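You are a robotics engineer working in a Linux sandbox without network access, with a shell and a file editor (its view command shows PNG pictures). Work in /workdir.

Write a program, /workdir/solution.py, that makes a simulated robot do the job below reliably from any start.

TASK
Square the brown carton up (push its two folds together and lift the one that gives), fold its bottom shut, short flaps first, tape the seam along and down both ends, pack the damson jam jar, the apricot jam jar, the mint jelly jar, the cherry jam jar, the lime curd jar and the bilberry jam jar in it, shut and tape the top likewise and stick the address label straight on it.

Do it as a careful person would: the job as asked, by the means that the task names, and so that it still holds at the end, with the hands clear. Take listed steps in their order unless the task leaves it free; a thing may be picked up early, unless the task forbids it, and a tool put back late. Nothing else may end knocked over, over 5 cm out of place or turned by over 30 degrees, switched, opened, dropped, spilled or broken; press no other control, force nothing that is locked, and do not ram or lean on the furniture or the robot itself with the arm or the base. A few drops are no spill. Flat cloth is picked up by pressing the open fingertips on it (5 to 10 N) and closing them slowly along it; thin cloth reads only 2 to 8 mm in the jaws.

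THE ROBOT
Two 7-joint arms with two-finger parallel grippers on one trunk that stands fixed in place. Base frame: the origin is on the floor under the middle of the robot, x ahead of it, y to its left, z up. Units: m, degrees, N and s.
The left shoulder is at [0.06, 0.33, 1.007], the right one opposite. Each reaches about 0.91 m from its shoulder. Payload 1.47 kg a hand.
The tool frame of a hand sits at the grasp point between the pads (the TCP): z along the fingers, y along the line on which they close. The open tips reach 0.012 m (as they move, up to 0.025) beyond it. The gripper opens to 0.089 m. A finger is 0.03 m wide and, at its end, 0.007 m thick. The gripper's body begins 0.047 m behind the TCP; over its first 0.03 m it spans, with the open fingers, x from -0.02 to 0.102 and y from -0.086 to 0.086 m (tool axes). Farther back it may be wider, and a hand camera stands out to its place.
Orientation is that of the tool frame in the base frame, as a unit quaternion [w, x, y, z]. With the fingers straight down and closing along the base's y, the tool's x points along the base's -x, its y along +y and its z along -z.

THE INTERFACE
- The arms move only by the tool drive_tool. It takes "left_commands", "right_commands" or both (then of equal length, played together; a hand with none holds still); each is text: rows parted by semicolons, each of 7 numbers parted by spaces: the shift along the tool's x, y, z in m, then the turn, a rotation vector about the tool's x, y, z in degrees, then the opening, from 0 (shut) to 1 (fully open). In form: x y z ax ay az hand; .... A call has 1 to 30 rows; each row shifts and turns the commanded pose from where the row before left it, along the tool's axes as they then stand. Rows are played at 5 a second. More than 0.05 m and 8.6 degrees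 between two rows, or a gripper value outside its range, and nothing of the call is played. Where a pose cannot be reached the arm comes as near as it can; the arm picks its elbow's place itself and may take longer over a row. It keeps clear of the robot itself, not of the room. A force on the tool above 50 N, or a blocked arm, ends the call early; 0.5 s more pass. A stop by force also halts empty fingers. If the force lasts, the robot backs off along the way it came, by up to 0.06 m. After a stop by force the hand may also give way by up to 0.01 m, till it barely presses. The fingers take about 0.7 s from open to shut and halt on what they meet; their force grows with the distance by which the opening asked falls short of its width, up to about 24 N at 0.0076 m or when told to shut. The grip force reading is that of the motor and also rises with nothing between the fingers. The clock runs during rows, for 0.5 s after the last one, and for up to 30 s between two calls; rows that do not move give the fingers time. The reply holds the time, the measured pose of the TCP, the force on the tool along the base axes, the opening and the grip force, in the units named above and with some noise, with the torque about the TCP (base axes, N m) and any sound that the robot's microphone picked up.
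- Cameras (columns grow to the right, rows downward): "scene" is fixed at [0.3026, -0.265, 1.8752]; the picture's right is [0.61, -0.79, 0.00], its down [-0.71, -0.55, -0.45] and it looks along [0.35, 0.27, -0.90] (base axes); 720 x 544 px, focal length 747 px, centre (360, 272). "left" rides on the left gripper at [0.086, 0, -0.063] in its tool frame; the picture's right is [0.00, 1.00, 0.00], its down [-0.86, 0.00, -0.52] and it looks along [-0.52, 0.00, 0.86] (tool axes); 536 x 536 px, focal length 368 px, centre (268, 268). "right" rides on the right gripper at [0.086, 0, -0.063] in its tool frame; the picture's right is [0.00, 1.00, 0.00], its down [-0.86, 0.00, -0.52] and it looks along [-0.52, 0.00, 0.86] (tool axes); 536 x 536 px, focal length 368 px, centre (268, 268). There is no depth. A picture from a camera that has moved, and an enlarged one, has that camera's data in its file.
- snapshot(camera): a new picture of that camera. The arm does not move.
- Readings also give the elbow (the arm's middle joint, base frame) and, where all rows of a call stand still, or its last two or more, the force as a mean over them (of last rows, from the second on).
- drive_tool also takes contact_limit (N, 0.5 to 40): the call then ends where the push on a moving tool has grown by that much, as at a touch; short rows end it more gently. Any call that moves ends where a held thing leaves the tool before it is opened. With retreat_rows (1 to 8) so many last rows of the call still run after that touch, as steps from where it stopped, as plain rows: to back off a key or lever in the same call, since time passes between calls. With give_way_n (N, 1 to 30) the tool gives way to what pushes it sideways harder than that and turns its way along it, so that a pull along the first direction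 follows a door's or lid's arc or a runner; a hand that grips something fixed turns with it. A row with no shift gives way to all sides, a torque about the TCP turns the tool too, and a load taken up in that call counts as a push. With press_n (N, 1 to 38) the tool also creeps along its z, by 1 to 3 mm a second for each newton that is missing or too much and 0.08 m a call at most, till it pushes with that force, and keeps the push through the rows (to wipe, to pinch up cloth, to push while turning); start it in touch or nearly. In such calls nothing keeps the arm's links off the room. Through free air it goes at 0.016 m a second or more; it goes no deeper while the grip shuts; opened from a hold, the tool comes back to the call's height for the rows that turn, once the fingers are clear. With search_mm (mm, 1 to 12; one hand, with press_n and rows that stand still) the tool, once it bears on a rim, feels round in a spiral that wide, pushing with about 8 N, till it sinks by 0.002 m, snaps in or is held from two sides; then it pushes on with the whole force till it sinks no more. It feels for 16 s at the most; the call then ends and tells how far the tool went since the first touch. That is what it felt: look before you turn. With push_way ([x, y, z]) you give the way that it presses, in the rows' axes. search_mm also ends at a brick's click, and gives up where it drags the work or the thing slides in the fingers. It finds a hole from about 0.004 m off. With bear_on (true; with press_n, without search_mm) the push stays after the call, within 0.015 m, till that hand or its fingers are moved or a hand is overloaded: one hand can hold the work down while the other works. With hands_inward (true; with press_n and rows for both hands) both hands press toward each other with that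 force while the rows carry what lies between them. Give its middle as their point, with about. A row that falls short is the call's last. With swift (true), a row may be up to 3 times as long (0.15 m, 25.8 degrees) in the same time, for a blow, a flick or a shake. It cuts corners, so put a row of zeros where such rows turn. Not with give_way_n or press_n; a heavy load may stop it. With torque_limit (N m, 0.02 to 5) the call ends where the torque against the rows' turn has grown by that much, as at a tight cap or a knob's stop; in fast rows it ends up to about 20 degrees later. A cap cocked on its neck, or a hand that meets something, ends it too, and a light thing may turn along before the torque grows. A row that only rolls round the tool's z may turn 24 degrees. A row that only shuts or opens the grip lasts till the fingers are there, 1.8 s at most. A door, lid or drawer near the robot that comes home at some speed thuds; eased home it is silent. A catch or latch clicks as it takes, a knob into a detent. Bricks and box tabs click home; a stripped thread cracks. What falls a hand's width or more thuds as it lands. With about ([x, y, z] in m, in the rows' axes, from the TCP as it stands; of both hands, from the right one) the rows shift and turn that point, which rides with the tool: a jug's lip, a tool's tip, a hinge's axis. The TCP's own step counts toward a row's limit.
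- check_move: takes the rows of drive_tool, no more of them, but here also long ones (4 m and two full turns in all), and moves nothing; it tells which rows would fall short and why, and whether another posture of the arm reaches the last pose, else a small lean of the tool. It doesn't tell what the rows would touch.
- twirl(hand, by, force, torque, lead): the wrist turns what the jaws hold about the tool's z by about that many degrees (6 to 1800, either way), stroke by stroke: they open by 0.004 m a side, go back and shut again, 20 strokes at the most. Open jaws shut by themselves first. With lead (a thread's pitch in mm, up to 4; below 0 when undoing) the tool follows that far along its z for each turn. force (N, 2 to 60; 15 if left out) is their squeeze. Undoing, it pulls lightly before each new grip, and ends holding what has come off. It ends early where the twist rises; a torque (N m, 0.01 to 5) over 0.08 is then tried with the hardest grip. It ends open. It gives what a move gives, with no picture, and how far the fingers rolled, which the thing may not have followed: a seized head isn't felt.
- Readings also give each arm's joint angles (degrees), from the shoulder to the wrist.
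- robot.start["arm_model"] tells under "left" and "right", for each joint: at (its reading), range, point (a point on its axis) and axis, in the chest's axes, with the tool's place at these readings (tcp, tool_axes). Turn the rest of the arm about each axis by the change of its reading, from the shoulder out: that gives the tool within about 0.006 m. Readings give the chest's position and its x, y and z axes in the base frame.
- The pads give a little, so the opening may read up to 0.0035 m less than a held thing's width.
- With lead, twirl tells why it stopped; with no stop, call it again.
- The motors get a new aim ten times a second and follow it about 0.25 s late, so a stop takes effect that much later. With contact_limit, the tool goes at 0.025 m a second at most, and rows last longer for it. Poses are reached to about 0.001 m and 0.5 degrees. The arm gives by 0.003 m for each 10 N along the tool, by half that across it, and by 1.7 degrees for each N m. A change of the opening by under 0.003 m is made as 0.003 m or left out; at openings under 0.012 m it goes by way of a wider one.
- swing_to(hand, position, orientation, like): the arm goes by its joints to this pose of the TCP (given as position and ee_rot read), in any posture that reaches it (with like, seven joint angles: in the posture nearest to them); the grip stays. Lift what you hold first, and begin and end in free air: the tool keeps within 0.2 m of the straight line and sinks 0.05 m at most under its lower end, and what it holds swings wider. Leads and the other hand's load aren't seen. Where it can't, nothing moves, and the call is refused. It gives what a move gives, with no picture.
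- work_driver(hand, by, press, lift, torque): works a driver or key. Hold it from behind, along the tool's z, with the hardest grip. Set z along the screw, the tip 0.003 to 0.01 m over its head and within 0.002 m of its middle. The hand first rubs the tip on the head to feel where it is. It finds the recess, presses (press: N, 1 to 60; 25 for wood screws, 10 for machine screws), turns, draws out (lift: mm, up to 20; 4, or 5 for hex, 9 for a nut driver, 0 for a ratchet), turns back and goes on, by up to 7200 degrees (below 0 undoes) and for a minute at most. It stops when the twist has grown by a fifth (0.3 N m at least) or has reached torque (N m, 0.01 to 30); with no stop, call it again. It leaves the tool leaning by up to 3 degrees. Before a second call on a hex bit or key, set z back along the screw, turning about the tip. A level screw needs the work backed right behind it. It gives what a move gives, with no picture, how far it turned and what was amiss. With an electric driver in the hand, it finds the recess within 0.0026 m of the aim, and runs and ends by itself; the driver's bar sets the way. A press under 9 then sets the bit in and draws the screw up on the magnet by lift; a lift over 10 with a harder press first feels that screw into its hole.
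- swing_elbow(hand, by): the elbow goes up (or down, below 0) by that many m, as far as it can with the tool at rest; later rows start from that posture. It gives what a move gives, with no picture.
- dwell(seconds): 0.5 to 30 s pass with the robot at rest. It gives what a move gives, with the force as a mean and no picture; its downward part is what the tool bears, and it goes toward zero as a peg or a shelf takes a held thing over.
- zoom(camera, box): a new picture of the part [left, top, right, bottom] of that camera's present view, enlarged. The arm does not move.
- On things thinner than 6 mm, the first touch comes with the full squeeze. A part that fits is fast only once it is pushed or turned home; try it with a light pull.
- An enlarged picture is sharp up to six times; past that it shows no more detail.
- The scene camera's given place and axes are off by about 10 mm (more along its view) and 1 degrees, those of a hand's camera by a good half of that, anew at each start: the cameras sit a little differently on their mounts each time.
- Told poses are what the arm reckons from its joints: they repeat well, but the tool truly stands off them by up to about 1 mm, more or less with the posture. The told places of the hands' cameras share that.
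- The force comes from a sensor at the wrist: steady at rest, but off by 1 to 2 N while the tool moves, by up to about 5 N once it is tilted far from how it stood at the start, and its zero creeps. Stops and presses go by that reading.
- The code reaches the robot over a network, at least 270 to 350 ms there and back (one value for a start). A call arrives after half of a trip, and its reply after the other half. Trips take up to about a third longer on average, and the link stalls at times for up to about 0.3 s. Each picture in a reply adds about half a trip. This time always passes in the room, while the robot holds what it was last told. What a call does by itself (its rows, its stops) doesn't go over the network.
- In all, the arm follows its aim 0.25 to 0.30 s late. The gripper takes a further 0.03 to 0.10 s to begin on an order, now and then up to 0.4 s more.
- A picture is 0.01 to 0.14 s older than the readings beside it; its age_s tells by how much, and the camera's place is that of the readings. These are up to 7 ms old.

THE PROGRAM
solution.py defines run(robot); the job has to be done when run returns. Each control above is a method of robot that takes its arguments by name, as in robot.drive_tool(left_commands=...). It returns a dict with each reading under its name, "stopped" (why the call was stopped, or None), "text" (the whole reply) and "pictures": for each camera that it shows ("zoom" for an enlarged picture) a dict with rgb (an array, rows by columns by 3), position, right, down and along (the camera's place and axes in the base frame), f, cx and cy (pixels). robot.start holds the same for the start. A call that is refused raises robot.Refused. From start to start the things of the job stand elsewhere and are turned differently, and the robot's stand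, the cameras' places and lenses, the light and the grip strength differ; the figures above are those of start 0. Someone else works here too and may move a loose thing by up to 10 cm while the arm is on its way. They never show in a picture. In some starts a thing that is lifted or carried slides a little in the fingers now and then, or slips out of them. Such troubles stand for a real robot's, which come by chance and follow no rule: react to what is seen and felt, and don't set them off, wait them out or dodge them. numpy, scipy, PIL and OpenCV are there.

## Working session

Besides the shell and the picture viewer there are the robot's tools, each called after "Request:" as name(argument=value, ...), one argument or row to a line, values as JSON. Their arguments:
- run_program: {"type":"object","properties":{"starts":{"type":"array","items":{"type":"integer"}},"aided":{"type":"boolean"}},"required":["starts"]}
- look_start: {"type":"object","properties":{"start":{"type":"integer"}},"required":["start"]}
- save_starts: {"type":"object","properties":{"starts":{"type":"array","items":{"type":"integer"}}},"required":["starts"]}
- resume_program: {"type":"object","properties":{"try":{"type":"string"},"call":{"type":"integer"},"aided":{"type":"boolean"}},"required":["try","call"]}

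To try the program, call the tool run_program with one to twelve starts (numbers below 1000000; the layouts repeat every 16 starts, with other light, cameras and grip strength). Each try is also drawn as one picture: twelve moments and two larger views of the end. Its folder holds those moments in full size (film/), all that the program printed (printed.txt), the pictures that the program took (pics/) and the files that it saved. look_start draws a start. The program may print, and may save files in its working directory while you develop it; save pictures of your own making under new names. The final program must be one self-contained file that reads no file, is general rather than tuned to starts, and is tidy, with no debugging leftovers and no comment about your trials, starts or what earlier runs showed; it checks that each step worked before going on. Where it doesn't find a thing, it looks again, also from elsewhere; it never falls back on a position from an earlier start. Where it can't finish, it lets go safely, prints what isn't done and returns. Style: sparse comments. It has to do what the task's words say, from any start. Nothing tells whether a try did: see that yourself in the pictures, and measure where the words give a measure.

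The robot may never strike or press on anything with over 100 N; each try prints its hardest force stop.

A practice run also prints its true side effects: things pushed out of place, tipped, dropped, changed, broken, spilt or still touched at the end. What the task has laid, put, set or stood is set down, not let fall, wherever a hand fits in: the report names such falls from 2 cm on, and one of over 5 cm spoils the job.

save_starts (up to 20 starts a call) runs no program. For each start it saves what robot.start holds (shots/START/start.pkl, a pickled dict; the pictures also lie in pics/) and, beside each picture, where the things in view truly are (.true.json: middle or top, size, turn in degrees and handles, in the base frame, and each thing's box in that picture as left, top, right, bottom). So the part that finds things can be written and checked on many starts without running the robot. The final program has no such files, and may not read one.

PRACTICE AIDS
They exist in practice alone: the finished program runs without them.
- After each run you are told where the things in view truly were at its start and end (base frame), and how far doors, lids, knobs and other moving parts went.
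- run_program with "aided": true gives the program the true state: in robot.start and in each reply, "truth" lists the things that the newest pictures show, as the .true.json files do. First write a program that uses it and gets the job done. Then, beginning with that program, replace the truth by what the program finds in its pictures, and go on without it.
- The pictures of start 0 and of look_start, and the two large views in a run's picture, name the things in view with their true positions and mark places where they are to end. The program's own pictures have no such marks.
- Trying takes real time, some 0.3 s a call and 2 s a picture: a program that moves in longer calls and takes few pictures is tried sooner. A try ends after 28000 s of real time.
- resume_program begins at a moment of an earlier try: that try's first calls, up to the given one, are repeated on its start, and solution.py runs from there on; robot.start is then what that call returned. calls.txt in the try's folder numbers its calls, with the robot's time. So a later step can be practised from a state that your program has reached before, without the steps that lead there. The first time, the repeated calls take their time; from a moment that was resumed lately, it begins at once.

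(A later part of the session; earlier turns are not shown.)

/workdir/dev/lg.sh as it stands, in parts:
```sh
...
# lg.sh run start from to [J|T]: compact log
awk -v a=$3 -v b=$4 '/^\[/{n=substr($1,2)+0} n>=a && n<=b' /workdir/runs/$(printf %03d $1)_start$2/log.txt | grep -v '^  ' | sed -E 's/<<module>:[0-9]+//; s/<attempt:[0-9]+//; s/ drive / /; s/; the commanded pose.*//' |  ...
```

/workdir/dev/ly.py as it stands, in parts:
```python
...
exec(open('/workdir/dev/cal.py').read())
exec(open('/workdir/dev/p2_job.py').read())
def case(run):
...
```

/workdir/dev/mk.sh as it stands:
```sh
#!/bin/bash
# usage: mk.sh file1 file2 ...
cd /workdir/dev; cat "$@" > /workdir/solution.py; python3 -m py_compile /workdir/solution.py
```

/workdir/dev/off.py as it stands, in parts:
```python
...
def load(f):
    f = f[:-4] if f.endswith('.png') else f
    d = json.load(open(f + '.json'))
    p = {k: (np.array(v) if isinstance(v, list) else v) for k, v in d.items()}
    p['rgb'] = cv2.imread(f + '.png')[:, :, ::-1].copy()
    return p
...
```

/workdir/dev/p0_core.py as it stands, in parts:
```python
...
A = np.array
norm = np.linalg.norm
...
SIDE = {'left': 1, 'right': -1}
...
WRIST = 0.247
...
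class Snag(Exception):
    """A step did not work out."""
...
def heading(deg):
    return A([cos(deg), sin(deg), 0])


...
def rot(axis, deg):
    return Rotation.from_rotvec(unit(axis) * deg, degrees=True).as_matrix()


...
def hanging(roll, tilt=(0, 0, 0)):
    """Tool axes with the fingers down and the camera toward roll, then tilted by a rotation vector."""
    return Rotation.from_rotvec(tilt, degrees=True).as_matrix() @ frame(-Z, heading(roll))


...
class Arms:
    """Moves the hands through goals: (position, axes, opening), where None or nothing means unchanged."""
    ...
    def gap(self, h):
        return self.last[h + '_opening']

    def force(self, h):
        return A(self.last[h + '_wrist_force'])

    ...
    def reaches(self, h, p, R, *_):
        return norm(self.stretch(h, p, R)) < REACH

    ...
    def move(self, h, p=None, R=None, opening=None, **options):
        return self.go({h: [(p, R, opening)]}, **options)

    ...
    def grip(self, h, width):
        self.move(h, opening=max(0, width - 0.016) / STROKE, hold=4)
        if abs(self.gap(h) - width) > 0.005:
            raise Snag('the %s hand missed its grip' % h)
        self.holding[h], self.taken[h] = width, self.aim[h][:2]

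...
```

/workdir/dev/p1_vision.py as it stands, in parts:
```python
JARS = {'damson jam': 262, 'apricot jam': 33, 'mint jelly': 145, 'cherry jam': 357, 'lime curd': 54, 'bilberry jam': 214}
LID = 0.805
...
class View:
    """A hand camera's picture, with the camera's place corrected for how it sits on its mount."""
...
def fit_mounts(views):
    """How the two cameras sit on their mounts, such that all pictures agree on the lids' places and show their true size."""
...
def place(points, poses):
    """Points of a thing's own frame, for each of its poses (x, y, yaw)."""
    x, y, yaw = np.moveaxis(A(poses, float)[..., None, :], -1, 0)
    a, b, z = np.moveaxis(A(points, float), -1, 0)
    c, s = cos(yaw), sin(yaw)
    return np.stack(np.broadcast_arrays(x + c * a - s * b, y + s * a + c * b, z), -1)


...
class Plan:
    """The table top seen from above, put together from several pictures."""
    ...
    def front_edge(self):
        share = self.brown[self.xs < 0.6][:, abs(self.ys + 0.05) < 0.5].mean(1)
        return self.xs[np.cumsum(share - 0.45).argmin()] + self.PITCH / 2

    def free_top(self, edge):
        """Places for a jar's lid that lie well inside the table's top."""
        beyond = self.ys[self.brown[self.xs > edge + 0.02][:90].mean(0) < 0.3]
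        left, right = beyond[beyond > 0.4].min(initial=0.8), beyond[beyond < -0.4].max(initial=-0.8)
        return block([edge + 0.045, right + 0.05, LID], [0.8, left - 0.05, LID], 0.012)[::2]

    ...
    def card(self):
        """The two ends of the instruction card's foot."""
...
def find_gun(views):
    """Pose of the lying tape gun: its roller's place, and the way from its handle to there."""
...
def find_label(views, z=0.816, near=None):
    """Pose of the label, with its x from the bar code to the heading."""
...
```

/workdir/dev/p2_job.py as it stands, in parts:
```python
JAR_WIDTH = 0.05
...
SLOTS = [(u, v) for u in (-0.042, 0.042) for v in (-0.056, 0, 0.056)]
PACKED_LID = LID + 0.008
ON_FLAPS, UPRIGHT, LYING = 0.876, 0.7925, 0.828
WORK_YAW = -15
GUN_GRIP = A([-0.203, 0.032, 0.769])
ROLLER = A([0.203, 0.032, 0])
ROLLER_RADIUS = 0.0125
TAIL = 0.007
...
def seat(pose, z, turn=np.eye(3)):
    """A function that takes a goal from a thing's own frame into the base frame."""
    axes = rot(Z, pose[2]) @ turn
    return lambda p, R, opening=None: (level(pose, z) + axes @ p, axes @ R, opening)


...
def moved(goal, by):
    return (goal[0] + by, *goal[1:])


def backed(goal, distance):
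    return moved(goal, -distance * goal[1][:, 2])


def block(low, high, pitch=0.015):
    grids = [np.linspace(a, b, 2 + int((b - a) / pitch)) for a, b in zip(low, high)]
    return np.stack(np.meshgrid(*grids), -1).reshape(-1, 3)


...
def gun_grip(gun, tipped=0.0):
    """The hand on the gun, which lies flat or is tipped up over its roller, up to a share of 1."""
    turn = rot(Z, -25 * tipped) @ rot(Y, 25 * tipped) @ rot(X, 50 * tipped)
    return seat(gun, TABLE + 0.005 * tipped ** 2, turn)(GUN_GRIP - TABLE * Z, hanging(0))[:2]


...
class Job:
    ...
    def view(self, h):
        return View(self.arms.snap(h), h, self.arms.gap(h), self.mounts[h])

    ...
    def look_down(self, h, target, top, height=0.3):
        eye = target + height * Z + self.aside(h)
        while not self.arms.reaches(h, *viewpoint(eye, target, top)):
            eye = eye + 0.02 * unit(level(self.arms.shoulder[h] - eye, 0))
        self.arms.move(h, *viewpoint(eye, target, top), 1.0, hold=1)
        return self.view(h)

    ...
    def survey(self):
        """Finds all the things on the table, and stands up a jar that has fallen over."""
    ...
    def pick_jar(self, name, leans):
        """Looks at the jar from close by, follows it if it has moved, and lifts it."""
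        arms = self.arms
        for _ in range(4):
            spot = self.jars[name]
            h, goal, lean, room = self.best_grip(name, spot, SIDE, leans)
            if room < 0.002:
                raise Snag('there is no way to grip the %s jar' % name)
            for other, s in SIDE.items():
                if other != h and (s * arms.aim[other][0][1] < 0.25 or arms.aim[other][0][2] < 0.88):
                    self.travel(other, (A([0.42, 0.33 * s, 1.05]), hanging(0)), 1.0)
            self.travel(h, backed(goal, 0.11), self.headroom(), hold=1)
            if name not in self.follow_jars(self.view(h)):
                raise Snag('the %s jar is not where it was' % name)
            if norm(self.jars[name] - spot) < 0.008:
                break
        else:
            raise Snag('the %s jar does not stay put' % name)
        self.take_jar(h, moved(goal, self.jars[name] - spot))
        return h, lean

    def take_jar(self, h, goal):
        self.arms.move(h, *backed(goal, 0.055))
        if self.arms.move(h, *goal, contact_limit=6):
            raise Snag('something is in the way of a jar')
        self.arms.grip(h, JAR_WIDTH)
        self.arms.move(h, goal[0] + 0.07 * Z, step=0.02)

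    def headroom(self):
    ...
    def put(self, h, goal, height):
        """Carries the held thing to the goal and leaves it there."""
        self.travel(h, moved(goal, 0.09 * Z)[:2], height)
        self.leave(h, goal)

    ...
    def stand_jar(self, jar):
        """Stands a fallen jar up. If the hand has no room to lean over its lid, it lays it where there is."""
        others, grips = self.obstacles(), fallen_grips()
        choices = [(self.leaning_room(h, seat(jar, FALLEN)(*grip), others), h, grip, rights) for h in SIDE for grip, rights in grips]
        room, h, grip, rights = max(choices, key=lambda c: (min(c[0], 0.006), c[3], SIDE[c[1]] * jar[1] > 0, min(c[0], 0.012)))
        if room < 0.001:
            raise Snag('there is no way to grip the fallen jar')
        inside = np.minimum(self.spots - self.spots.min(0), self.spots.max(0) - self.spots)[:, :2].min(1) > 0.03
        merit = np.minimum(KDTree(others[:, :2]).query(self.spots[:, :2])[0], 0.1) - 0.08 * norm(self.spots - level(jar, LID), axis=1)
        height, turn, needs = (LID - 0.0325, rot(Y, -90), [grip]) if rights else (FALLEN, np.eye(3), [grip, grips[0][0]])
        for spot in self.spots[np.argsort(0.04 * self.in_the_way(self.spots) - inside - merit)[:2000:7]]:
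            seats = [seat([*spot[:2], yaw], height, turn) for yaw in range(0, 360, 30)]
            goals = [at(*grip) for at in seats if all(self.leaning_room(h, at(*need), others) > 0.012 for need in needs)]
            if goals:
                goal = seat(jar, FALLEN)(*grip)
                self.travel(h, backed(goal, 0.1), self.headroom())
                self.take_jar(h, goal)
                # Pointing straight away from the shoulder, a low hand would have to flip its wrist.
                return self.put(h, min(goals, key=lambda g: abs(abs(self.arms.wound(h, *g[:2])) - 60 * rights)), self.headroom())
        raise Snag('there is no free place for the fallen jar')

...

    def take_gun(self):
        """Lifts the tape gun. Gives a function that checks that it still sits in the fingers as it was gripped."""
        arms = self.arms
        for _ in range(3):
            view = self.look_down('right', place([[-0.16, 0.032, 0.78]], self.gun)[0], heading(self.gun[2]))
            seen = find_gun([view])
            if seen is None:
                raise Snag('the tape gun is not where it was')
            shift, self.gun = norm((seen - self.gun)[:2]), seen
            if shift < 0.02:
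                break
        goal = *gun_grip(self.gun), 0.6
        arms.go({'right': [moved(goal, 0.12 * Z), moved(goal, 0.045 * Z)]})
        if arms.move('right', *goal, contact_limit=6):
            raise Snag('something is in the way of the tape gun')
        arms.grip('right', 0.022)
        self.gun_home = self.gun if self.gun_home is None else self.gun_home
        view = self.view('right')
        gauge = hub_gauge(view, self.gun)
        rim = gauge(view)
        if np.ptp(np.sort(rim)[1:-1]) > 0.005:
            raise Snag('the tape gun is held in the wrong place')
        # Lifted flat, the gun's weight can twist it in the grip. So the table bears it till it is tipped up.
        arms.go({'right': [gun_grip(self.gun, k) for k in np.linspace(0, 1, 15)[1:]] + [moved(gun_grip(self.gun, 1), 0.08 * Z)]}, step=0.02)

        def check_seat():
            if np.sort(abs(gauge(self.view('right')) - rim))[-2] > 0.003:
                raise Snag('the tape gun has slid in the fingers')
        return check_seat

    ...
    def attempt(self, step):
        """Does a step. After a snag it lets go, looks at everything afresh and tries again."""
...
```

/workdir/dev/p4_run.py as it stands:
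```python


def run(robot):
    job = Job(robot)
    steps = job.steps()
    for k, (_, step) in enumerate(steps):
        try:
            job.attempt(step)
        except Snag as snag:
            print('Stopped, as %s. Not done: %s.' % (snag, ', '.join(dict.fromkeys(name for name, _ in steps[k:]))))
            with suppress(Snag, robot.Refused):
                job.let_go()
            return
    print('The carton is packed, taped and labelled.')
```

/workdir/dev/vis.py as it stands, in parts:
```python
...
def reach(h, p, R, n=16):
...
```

View /workdir/tmp/s.png

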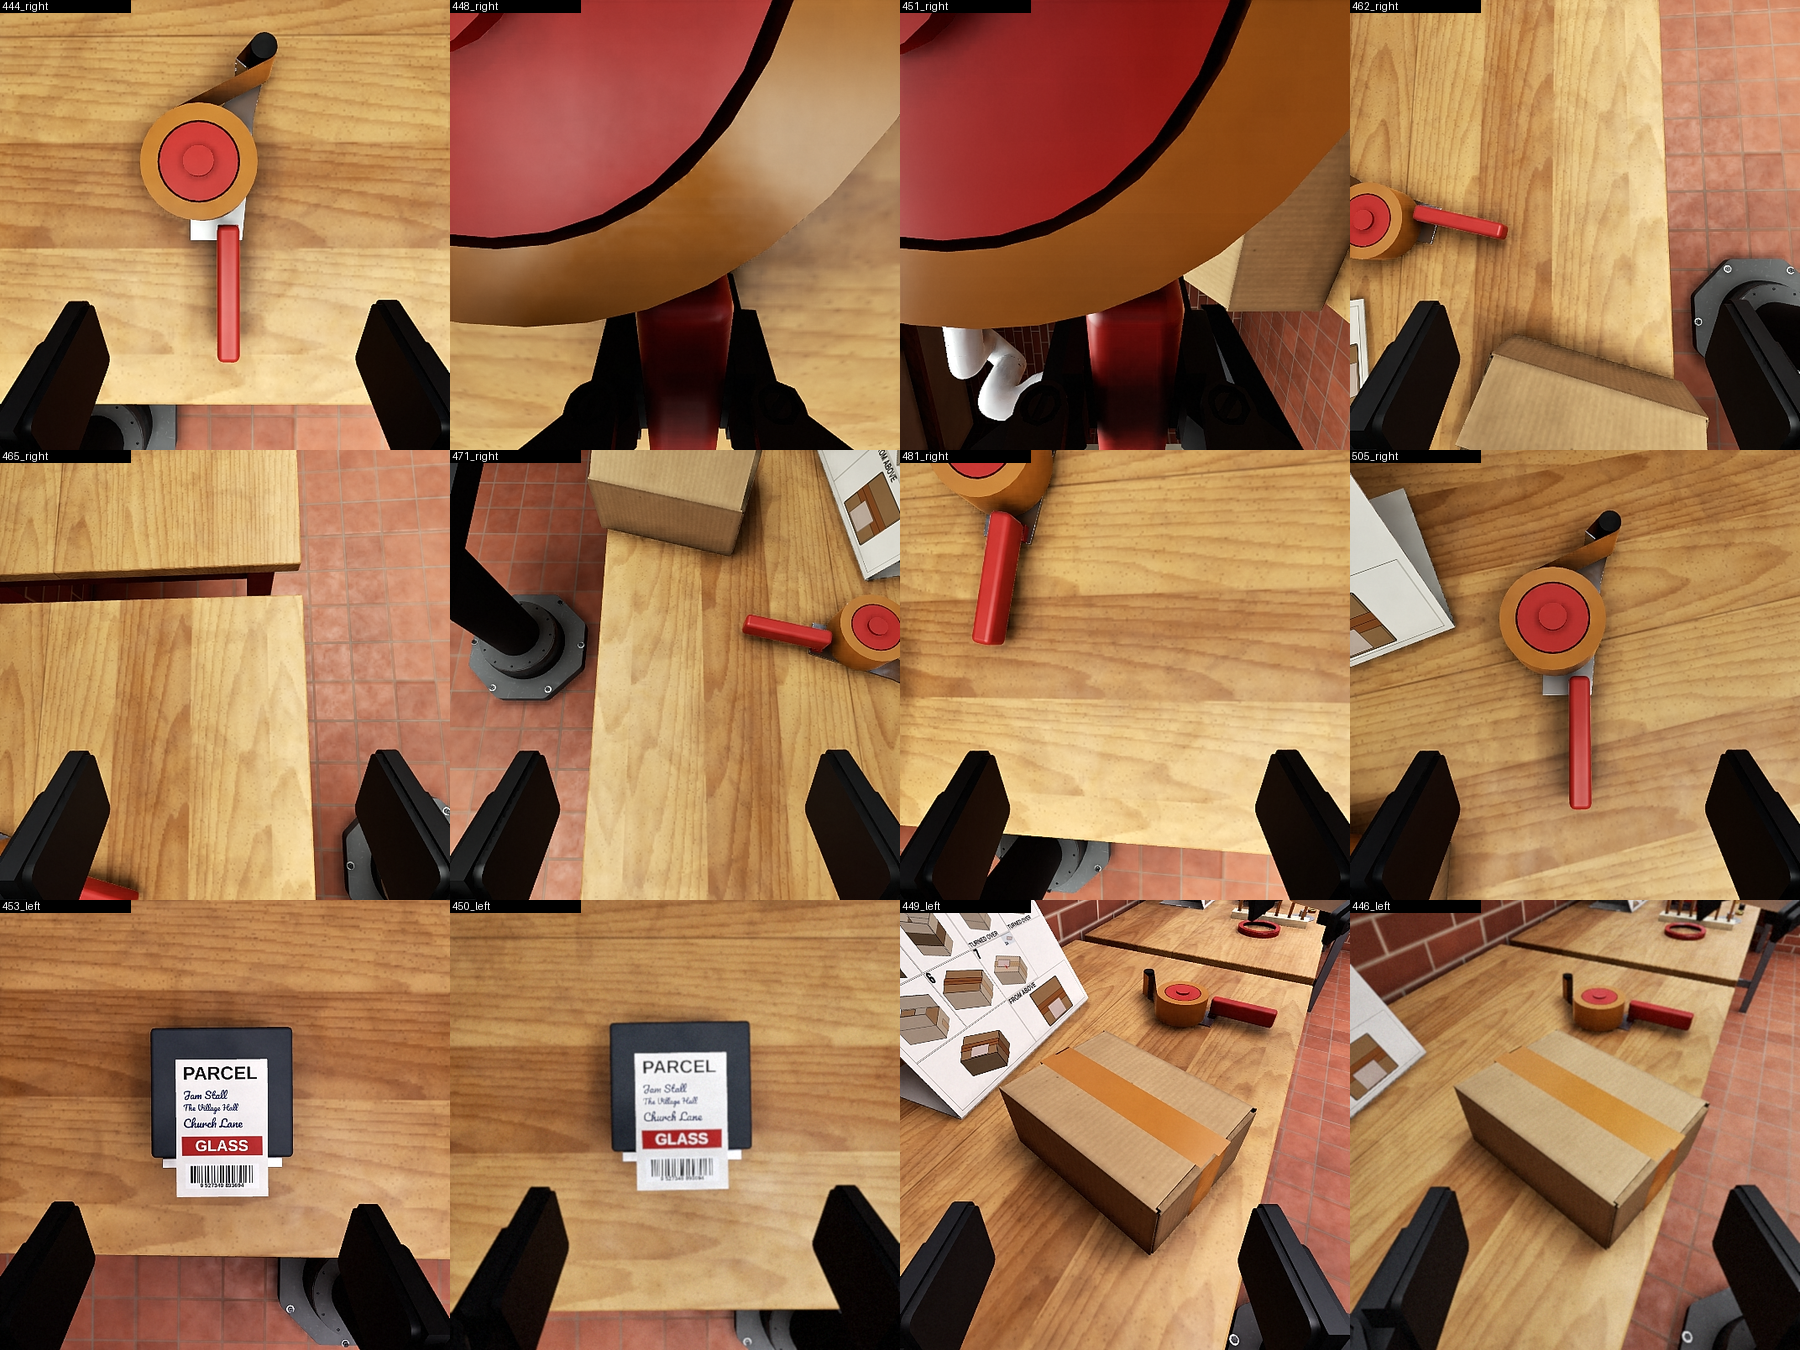

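```bash
cd /workdir; for d in runs/*; do [ -f $d/film.png ] || echo $d; done; for d in runs/050_start14 runs/051_start10; do echo == $d; tail -n 12 $d/printed.txt | cut -c1-220; grep -v '^  ' $d/log.txt | tail -n 14 | sed -E 's/ T\([^)]*\)//g; s/<attempt:[0-9]+//; s/ drive / /' | cut -c1-260; done
```

```text
runs/002_start1
runs/050_start14
runs/051_start10
runs/062_start133
runs/062_start139
== runs/050_start14
[344 t=889] travel:1048<lay_label:1387 | L 0.573 0.336 0.851 F(-3.5 1.4 -1.0) o=53.6 J(28 28 -33 152 -11 -56 108) 
[345 t=891] lay_label:1388<stick_label:1414 | L 0.623 0.336 0.840 F(-3.7 0.8 -1.4) o=53.6 J(25 33 -30 142 -12 -51 111) 
[346 t=893] lay_label:1389<stick_label:1414 | L 0.623 0.336 0.840 F(-3.5 0.9 -1.4) o=0.4 J(25 33 -30 142 -12 -51 111) 
[347 t=898] lay_label:1390<stick_label:1414 | L 0.553 0.336 1.011 F(-3.6 0.9 -1.1) o=0.4 J(26 -16 -19 156 26 -22 66) 
[348 t=901] travel:1048<lay_label:1393 | L 0.573 0.060 0.963 F(-3.3 0.8 -1.2) o=0.4 J(35 12 8 135 51 -32 58) 
[349 t=906] lay_label:1394<stick_label:1414 | L 0.533 0.070 0.873 F(-3.2 0.9 -1.3) o=0.4 J(30 23 12 144 35 -49 77) 
[350 t=910] travel:1048<lay_label:1395 | R 0.623 -0.062 0.910 F(0.0 0.6 0.5) o=0.0 J(14 25 8 98 18 47 25) 
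[351 t=913] lay_label:1396<stick_label:1414 | R 0.623 0.039 0.869 F(0.6 1.5 2.4) o=0.0 J(23 36 9 89 14 42 35) 
[352 t=915] lay_label:1397<stick_label:1414 | L 0.533 0.070 0.873 F(-3.2 0.8 -1.3) o=12.0 J(31 23 12 144 35 -49 76) 
[353 t=917] lay_label:1399<stick_label:1414 | L 0.508 0.076 0.889 F(-3.1 0.9 -1.3) o=12.0 J(32 18 14 150 38 -49 76) 
[354 t=920] lay_label:1400<stick_label:1414 | L 0.524 0.282 1.004 F(0.8 0.6 -1.0) o=12.0 J(-9 31 24 71 168 -80 -75) 
[355 t=923] stick_label:1416 | R 0.588 0.048 0.869 F(-0.8 0.2 3.2) o=0.0 J(24 31 10 97 14 38 36) 
[356 t=925] stick_label:1416 | R 0.551 0.057 0.869 F(-0.8 -0.5 3.2) o=0.0 J(26 26 10 105 15 35 38) 
[357 t=927] stick_label:1417 | R 0.551 0.057 0.947 F(0.2 0.8 0.1) o=0.0 J(26 20 10 100 13 45 41) 
== runs/051_start10
snag 39 the left hand missed its grip
snag 302 a thing slipped out of the right hand
snag 365 a thing slipped out of the right hand
snag 401 the tape gun has slid in the fingers
[481 t=1184] travel:1078<lay_label:1419 | L 0.430 0.373 0.848 F(1.2 0.3 -1.9) o=53.7 J(51 -57 -94 162 36 16 -14) 
[482 t=1186] lay_label:1420<stick_label:1446 | L 0.481 0.371 0.837 F(1.0 0.4 -1.9) o=53.7 J(66 -62 -99 154 37 10 -14) 
[483 t=1189] lay_label:1421<stick_label:1446 | L 0.480 0.372 0.837 F(1.0 0.1 -2.0) o=0.3 J(66 -62 -99 154 37 10 -14) 
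[484 t=1193] lay_label:1422<stick_label:1446 | L 0.410 0.371 1.007 F(1.0 0.1 -2.0) o=0.3 J(19 -56 -53 163 34 38 16) 
[485 t=1197] travel:1078<lay_label:1425 | L 0.540 0.073 0.959 F(1.3 0.1 -1.8) o=0.3 J(117 -62 -82 141 51 -18 1) 
[486 t=1202] lay_label:1426<stick_label:1446 | L 0.500 0.084 0.870 F(-0.6 1.4 2.0) o=0.3 J(117 -81 -92 150 36 -30 -4) 
[487 t=1206] travel:1078<lay_label:1427 | R 0.581 -0.063 0.910 F(2.4 0.9 0.0) o=0.0 J(15 18 9 109 20 43 24) 
[488 t=1208] lay_label:1428<stick_label:1446 | R 0.581 0.038 0.869 F(0.5 0.3 3.7) o=0.0 J(23 29 10 100 15 38 35) 
[489 t=1210] lay_label:1429<stick_label:1446 | L 0.499 0.084 0.871 F(-0.3 0.6 0.6) o=11.9 J(117 -81 -92 151 37 -30 -4) 
[490 t=1212] lay_label:1431<stick_label:1446 | L 0.476 0.090 0.885 F(1.2 0.1 -1.8) o=11.9 J(113 -80 -89 156 38 -32 -2) 
[491 t=1215] lay_label:1432<stick_label:1446 | L 0.490 0.297 1.000 F(0.5 -0.2 -0.9) o=11.9 J(24 -9 -18 120 -3 68 97) 
[492 t=1218] stick_label:1448 | R 0.545 0.046 0.869 F(0.9 -0.5 3.6) o=0.0 J(25 25 11 107 16 34 37) 
[493 t=1220] stick_label:1448 | R 0.508 0.056 0.869 F(1.2 -0.1 3.4) o=0.0 J(27 20 12 113 16 32 39) 
[494 t=1221] stick_label:1449 | R 0.508 0.056 0.947 F(2.0 0.6 0.0) o=0.0 J(27 14 11 109 14 43 42) 
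```

```bash
cd /workdir/dev; for f in p0_core p1_vision p2_job; do cp $f.py $f.v7; done
python3 - <<'E'
s=open('p2_job.py').read()
def rep(a,b,n=1):
    global s
    assert s.count(a)==n,(a,s.count(a))
    s=s.replace(a,b)
rep('''    def take_jar(self, h, goal):
        self.arms.move(h, *backed(goal, 0.055))
        if self.arms.move(h, *goal, contact_limit=6):
            raise Snag('something is in the way of a jar')
        self.arms.grip(h, JAR_WIDTH)
        self.arms.move(h, goal[0] + 0.07 * Z, step=0.02)
''','''    def close_on(self, h, goal, width):
        self.arms.move(h, *backed(goal, 0.055))
        if self.arms.move(h, *goal, contact_limit=6):
            raise Snag('something is in the way of the %s hand' % h)
        self.arms.grip(h, width)

    def lift(self, h, goal, width):
        self.close_on(h, goal, width)
        self.arms.move(h, goal[0] + 0.07 * Z, step=0.02)
''')
rep("self.take_jar(h, moved(goal, self.jars[name] - spot))","self.lift(h, moved(goal, self.jars[name] - spot), JAR_WIDTH)")
rep("self.take_jar(h, goal)","self.lift(h, goal, JAR_WIDTH)")
rep("GUN_GRIP = A([-0.203, 0.032, 0.769])\n","GUN_GRIP = A([-0.203, 0.032, 0.769])\nHANDLE_WIDTH = 0.022\n")
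old=s[s.index("    def take_gun(self):"):s.index("        view = self.view('right')\n        gauge")]
rep(old,'''    def spot_gun(self):
        """Looks at the tape gun from close by, and from higher up if it is not where it was."""
        for height in (0.3, 0.45, 0.3, 0.3):
            seen = find_gun([self.look_down('right', place([[-0.16, 0.032, 0.78]], self.gun)[0], heading(self.gun[2]), height)])
            if seen is not None:
                shift, self.gun = norm((seen - self.gun)[:2]), seen
                if shift < 0.02 and height < 0.4:
                    return
        raise Snag('the tape gun is not where it was')

    def fetch_gun(self):
        """Brings the gun back to its place from beyond the upright hand's reach."""
        leaning = lambda gun: (gun_grip(gun)[0], rot(Z, gun[2]) @ rot(Y, -28) @ hanging(0), 0.6)
        self.arms.move('right', *backed(leaning(self.gun), 0.12))
        self.lift('right', leaning(self.gun), HANDLE_WIDTH)
        self.put('right', leaning(self.gun_home)[:2], 0.88)
        self.gun = self.gun_home

    def take_gun(self):
        """Lifts the tape gun. Gives a function that checks that it still sits in the fingers as it was gripped."""
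        arms = self.arms
        self.spot_gun()
        if self.gun_home is None:
            self.gun_home = self.gun
        elif not all(arms.reaches('right', *moved(gun_grip(self.gun, k), 0.12 * Z)) for k in (0, 1)):
            self.fetch_gun()
            self.spot_gun()
        goal = *gun_grip(self.gun), 0.6
        arms.move('right', *backed(goal, 0.12))
        self.close_on('right', goal, HANDLE_WIDTH)
''')
open('p2_job.py','w').write(s)
E
./mk.sh p0_core.py p1_vision.py p2_job.py p4_run.py; cat off.py | head -40; cd ..; python3 - <<'E'
from solution import *
sh=A([0.06,-0.33,1.007])
for x,y in [(0.528,-0.385),(0.578,-0.535),(0.628,-0.485),(0.678,-0.385),(0.678,-0.435),(0.678,-0.485),(0.628,-0.535)]:
    g=A([x+0.141,y-0.05,0])
    print(x,y,[round(norm(p+up*Z-WRIST*R[:,2]-sh),3) for k in (0,.5,1) for up in (0,0.12) for p,R in [gun_grip(g,k)]])
E
grep -rho '"name": "red tape gun"[^}]*' shots/*/ --include=*.true.json 2>/dev/null | grep -o '"centre": \[[^]]*' | sort | uniq -c
```

```text
import json, glob, pickle, sys, time, os
for _f in ('p0_core.py', 'p1_vision.py'):
    if os.path.exists('/workdir/dev/' + _f): exec(open('/workdir/dev/' + _f).read())
np.set_printoptions(precision=4, suppress=True, linewidth=160)
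def load(f):
    f = f[:-4] if f.endswith('.png') else f
    d = json.load(open(f + '.json'))
    p = {k: (np.array(v) if isinstance(v, list) else v) for k, v in d.items()}
    p['rgb'] = cv2.imread(f + '.png')[:, :, ::-1].copy()
    return p
def things(s):
    T = {}
    for f in glob.glob('/workdir/shots/%d/pics/*.true.json' % (s % 16)):
        for t in json.load(open(f))['things']: T[t['name']] = t
    return T
def montage(ims, cols, out='/workdir/tmp/a.png'):
    h, w = max(i.shape[0] for i in ims), max(i.shape[1] for i in ims)
    rows = (len(ims) + cols - 1) // cols
    M = np.zeros((rows * h, cols * w, 3), np.uint8)
    for k, i in enumerate(ims):
        i = np.clip(i, 0, 255).astype(np.uint8)
        if i.ndim == 2: i = np.dstack([i] * 3)
        M[k // cols * h:k // cols * h + i.shape[0], k % cols * w:k % cols * w + i.shape[1]] = i
    cv2.imwrite(out, M[:, :, ::-1])
0.528 -0.385 [np.float64(0.413), np.float64(0.432), np.float64(0.481), np.float64(0.504), np.float64(0.499), np.float64(0.514)]
0.578 -0.535 [np.float64(0.508), np.float64(0.524), np.float64(0.591), np.float64(0.61), np.float64(0.623), np.float64(0.636)]
0.628 -0.485 [np.float64(0.535), np.float64(0.55), np.float64(0.611), np.float64(0.63), np.float64(0.635), np.float64(0.648)]
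0.678 -0.385 [np.float64(0.561), np.float64(0.575), np.float64(0.624), np.float64(0.642), np.float64(0.635), np.float64(0.647)]
0.678 -0.435 [np.float64(0.57), np.float64(0.584), np.float64(0.639), np.float64(0.657), np.float64(0.655), np.float64(0.667)]
0.678 -0.485 [np.float64(0.582), np.float64(0.596), np.float64(0.657), np.float64(0.674), np.float64(0.678), np.float64(0.69)]
0.628 -0.535 [np.float64(0.553), np.float64(0.568), np.float64(0.634), np.float64(0.652), np.float64(0.663), np.float64(0.675)]
      3 "centre": [0.528, -0.385, 0.769
      3 "centre": [0.578, -0.435, 0.769
      3 "centre": [0.578, -0.485, 0.769
      3 "centre": [0.628, -0.385, 0.769
      3 "centre": [0.628, -0.435, 0.769
```

```bash
cd /workdir/dev; sed -i "s/moved(gun_grip(self.gun, k), 0.12 \* Z)) for k in (0, 1))/moved(gun_grip(self.gun, k), 0.08 * Z)) for k in (0, 1))/" p2_job.py
cat > mkstate.py <<'E'
# mkstate.py rundir : prints Job state recomputed from the first pictures of a final-build run
import sys; sys.argv, d = sys.argv[:1], sys.argv[1]
exec(open('/workdir/dev/off.py').read()); exec(open('/workdir/dev/p2_job.py').read())
fs = [f for f in sorted(glob.glob(d + '/pics/*.png')) if '000_' not in f][:10]
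views = [View(load(f), 'left' if 'left' in f else 'right', 0.0888, np.zeros(6)) for f in fs]
m = fit_mounts(views); views = views[:8]
plan = Plan(views); edge = plan.front_edge()
print('STATE = dict(mounts={"left": A(%s), "right": A(%s)}, gun=A(%s), label=A(%s), card=A(%s), work=A(%s), spots=block([%.3f, %.3f, LID], [0.8, %.3f, LID], 0.012)[::2])' % (
    m['left'].round(5).tolist(), m['right'].round(5).tolist(), find_gun(views).round(4).tolist(), find_label(views)[0].round(4).tolist(), plan.card().round(4).tolist(),
    [float(np.clip(edge + 0.135, 0.555, 0.6)), 0.01, -15], edge + 0.045, plan.free_top(edge)[:, 1].min(), plan.free_top(edge)[:, 1].max()))
E
python3 mkstate.py ../runs/062_start128 > st.py; cat st.py
cat > x7.py <<'E'


import time, traceback
_call = Arms.call
def call(self, name, **kw):
    t0, c0 = time.time(), self.last['clock']
    who = [f.name + ':' + str(f.lineno) for f in traceback.extract_stack()[:-1] if f.name not in ('go', 'move', 'both', 'snap', 'view', 'run', '<listcomp>', '<lambda>')][-2:]
    r = _call(self, name, **kw)
    with open('log.txt', 'a') as f:
        print('t=%.0f %s %s sim %.1f wall %.1f' % (self.last['clock'], name[:5], who, self.last['clock'] - c0, time.time() - t0),
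              *[(h[0], A(self.last[h + '_position']).round(3).tolist(), self.force(h).round(1).tolist(), round(1000 * self.gap(h), 1)) for h in SIDE], r['stopped'] if 'stopped' in r else '', file=f)
    return r
Arms.call = call


def run(robot):
    job = Job(robot)
    vars(job).update(STATE)
    job.gun_home, job.carton, job.height, job.state = job.gun, A([0.595, 0.01, -15]), UPRIGHT, 'folded'
    job.packed = {n: seat(job.carton, PACKED_LID)(A([u, v, 0]), np.eye(3))[0] for n, (u, v) in zip(JARS, SLOTS)}
    job.survey()
    print(job.gun, job.carton)
    job.attempt(job.tape)
    print('taped', job.gun, job.arms.last['clock'])
    job.attempt(job.stick_label)
    print('labelled')
E
./mk.sh p0_core.py p1_vision.py p2_job.py st.py x7.py
```

```text
STATE = dict(mounts={"left": A([0.00092, -0.00071, -0.0083, -0.00165, -0.00454, 9e-05]), "right": A([-0.0008, -0.00071, 0.00347, 0.00459, -0.00777, 0.00352])}, gun=A([0.8198, -0.4322, -0.25]), label=A([0.659, 0.4207, 6.935]), card=A([[0.9272, -0.144, 0.74], [0.8633, 0.26, 0.74]]), work=A([0.6, 0.01, -15]), spots=block([0.511, -0.626, LID], [0.8, 0.626, LID], 0.012)[::2])
```

Request:
resume_program(
  try="062_start128",
  call=402,
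)

```text
start 128: the program crashed; ended at 1605 s after 235 calls; force stops 0; side effects: none; picture: runs/063_start128/film.png
truly, at the start (base frame, m): damson jam jar middle [0.541, 0.4, 0.772], turned -57.0 degrees; brown carton inside top [0.614, 0.098, 0.828], turned -103.0 degrees; apricot jam jar middle [0.628, 0.28, 0.772], turned 77.0 degrees; mint jelly jar middle [0.796, 0.273, 0.772], turned -26.0 degrees; cherry jam jar middle [0.567, -0.23, 0.772], turned -108.0 degrees; lime curd jar middle [0.673, -0.253, 0.772], turned -77.0 degrees; bilberry jam jar middle [0.878, -0.228, 0.772], turned 134.0 degrees; address label middle [0.658, 0.421, 0.816], turned -83.0 degrees; brown carton left bottom flap middle [0.578, 0.142, 0.749], turned to 0.0 degrees (shut 90.0, open 0.0); brown carton front bottom flap middle [0.566, 0.108, 0.742], turned to 0.0 degrees (shut 90.0, open 0.0); brown carton left wall middle [0.666, 0.122, 0.749], turned to 2.0 degrees (shut 90.0, open 0.0); brown carton back bottom flap middle [0.529, -0.057, 0.752], turned to 0.0 degrees (shut 90.0, open 0.0); red tape gun middle [0.678, -0.385, 0.769], turned 0.0 degrees; brown carton right bottom flap middle [0.525, -0.092, 0.745], turned to -0.0 degrees (shut 90.0, open 0.0); label feeder middle [0.684, 0.424, 0.777], turned -83.0 degrees; brown carton back wall middle [0.621, -0.078, 0.752], turned to 178.0 degrees (shut 90.0, open 0.0)
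truly, at the end (base frame, m): brown carton middle [0.573, -0.072, 0.792], turned 165.0 degrees; damson jam jar middle [0.572, 0.078, 0.779], turned -169.0 degrees; mint jelly jar middle [0.654, 0.054, 0.779], turned -12.0 degrees; address label middle [0.658, 0.421, 0.816], turned -83.0 degrees; brown carton left top flap middle [0.674, -0.007, 0.84], turned to 88.8 degrees (shut 90.0, open 0.0); red tape gun middle [0.995, -0.194, 0.769], turned -172.0 degrees; brown carton front top flap middle [0.581, -0.039, 0.869], turned to 52.6 degrees (shut 90.0, open 0.0); brown carton left wall middle [0.715, -0.02, 0.792], turned to 91.8 degrees (shut 90.0, open 0.0); brown carton back top flap middle [0.613, 0.061, 0.87], turned to 52.2 degrees (shut 90.0, open 0.0); leaflet middle [0.983, 0.071, 0.873], turned -81.0 degrees; brown carton right top flap middle [0.521, 0.03, 0.84], turned to 88.8 degrees (shut 90.0, open 0.0); brown carton back wall middle [0.622, 0.094, 0.792], turned to 88.2 degrees (shut 90.0, open 0.0); brown carton right wall middle [0.48, 0.042, 0.792], turned to 91.8 degrees (shut 90.0, open 0.0); brown carton back bottom flap middle [0.611, 0.053, 0.742], turned to 90.0 degrees (shut 90.0, open 0.0); label feeder middle [0.684, 0.424, 0.777], turned -83.0 degrees
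truly, parts that move: brown carton left bottom flap turns from 90 (shut) to 0 (open) degrees: 0 at the start, -0.1 to 95.8 on the way, 89.7 at the end; brown carton front bottom flap turns from 90 (shut) to 0 (open) degrees: 0 at the start, -33.7 to 90.3 on the way, 90 at the end; brown carton left wall turns from 90 (shut) to 0 (open) degrees: 2 at the start, 2 to 135 on the way, 91.8 at the end; brown carton back bottom flap turns from 90 (shut) to 0 (open) degrees: 0 at the start, -32.7 to 90.3 on the way, 90 at the end; brown carton right bottom flap turns from 90 (shut) to 0 (open) degrees: -0 at the start, -0 to 95.3 on the way, 89.7 at the end; brown carton back wall turns from 90 (shut) to 0 (open) degrees: 178 at the start, 45 to 178 on the way, 88.2 at the end; brown carton back top flap turns from 90 (shut) to 0 (open) degrees: 0 at the start, -33 to 90.2 on the way, 52.2 at the end; brown carton left top flap turns from 90 (shut) to 0 (open) degrees: 0 at the start, -1.2 to 96.5 on the way, 88.8 at the end
[  0.97869211  -0.34260686 -12.5       ] [ 5.976208e-01  1.083200e-02 -1.500000e+01]
At 1148 s: a thing slipped out of the right hand.
At 1216 s: the tape gun is not where it was.
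At 1283 s: a hand did not reach its goal.
At 1345 s: a hand did not reach its goal.
At 1412 s: a hand did not reach its goal.
At 1470 s: a hand did not reach its goal.
At 1537 s: a hand did not reach its goal.
At 1605 s: a hand did not reach its goal.
Traceback (most recent call last):
  File "solution.py", line 1663, in run
    job.attempt(job.tape)
    ~~~~~~~~~~~^^^^^^^^^^
  File "solution.py", line 1627, in attempt
    raise Snag('it did not work out in %d attempts' % ROUNDS)
<run_path>.Snag: it did not work out in 8 attempts
```

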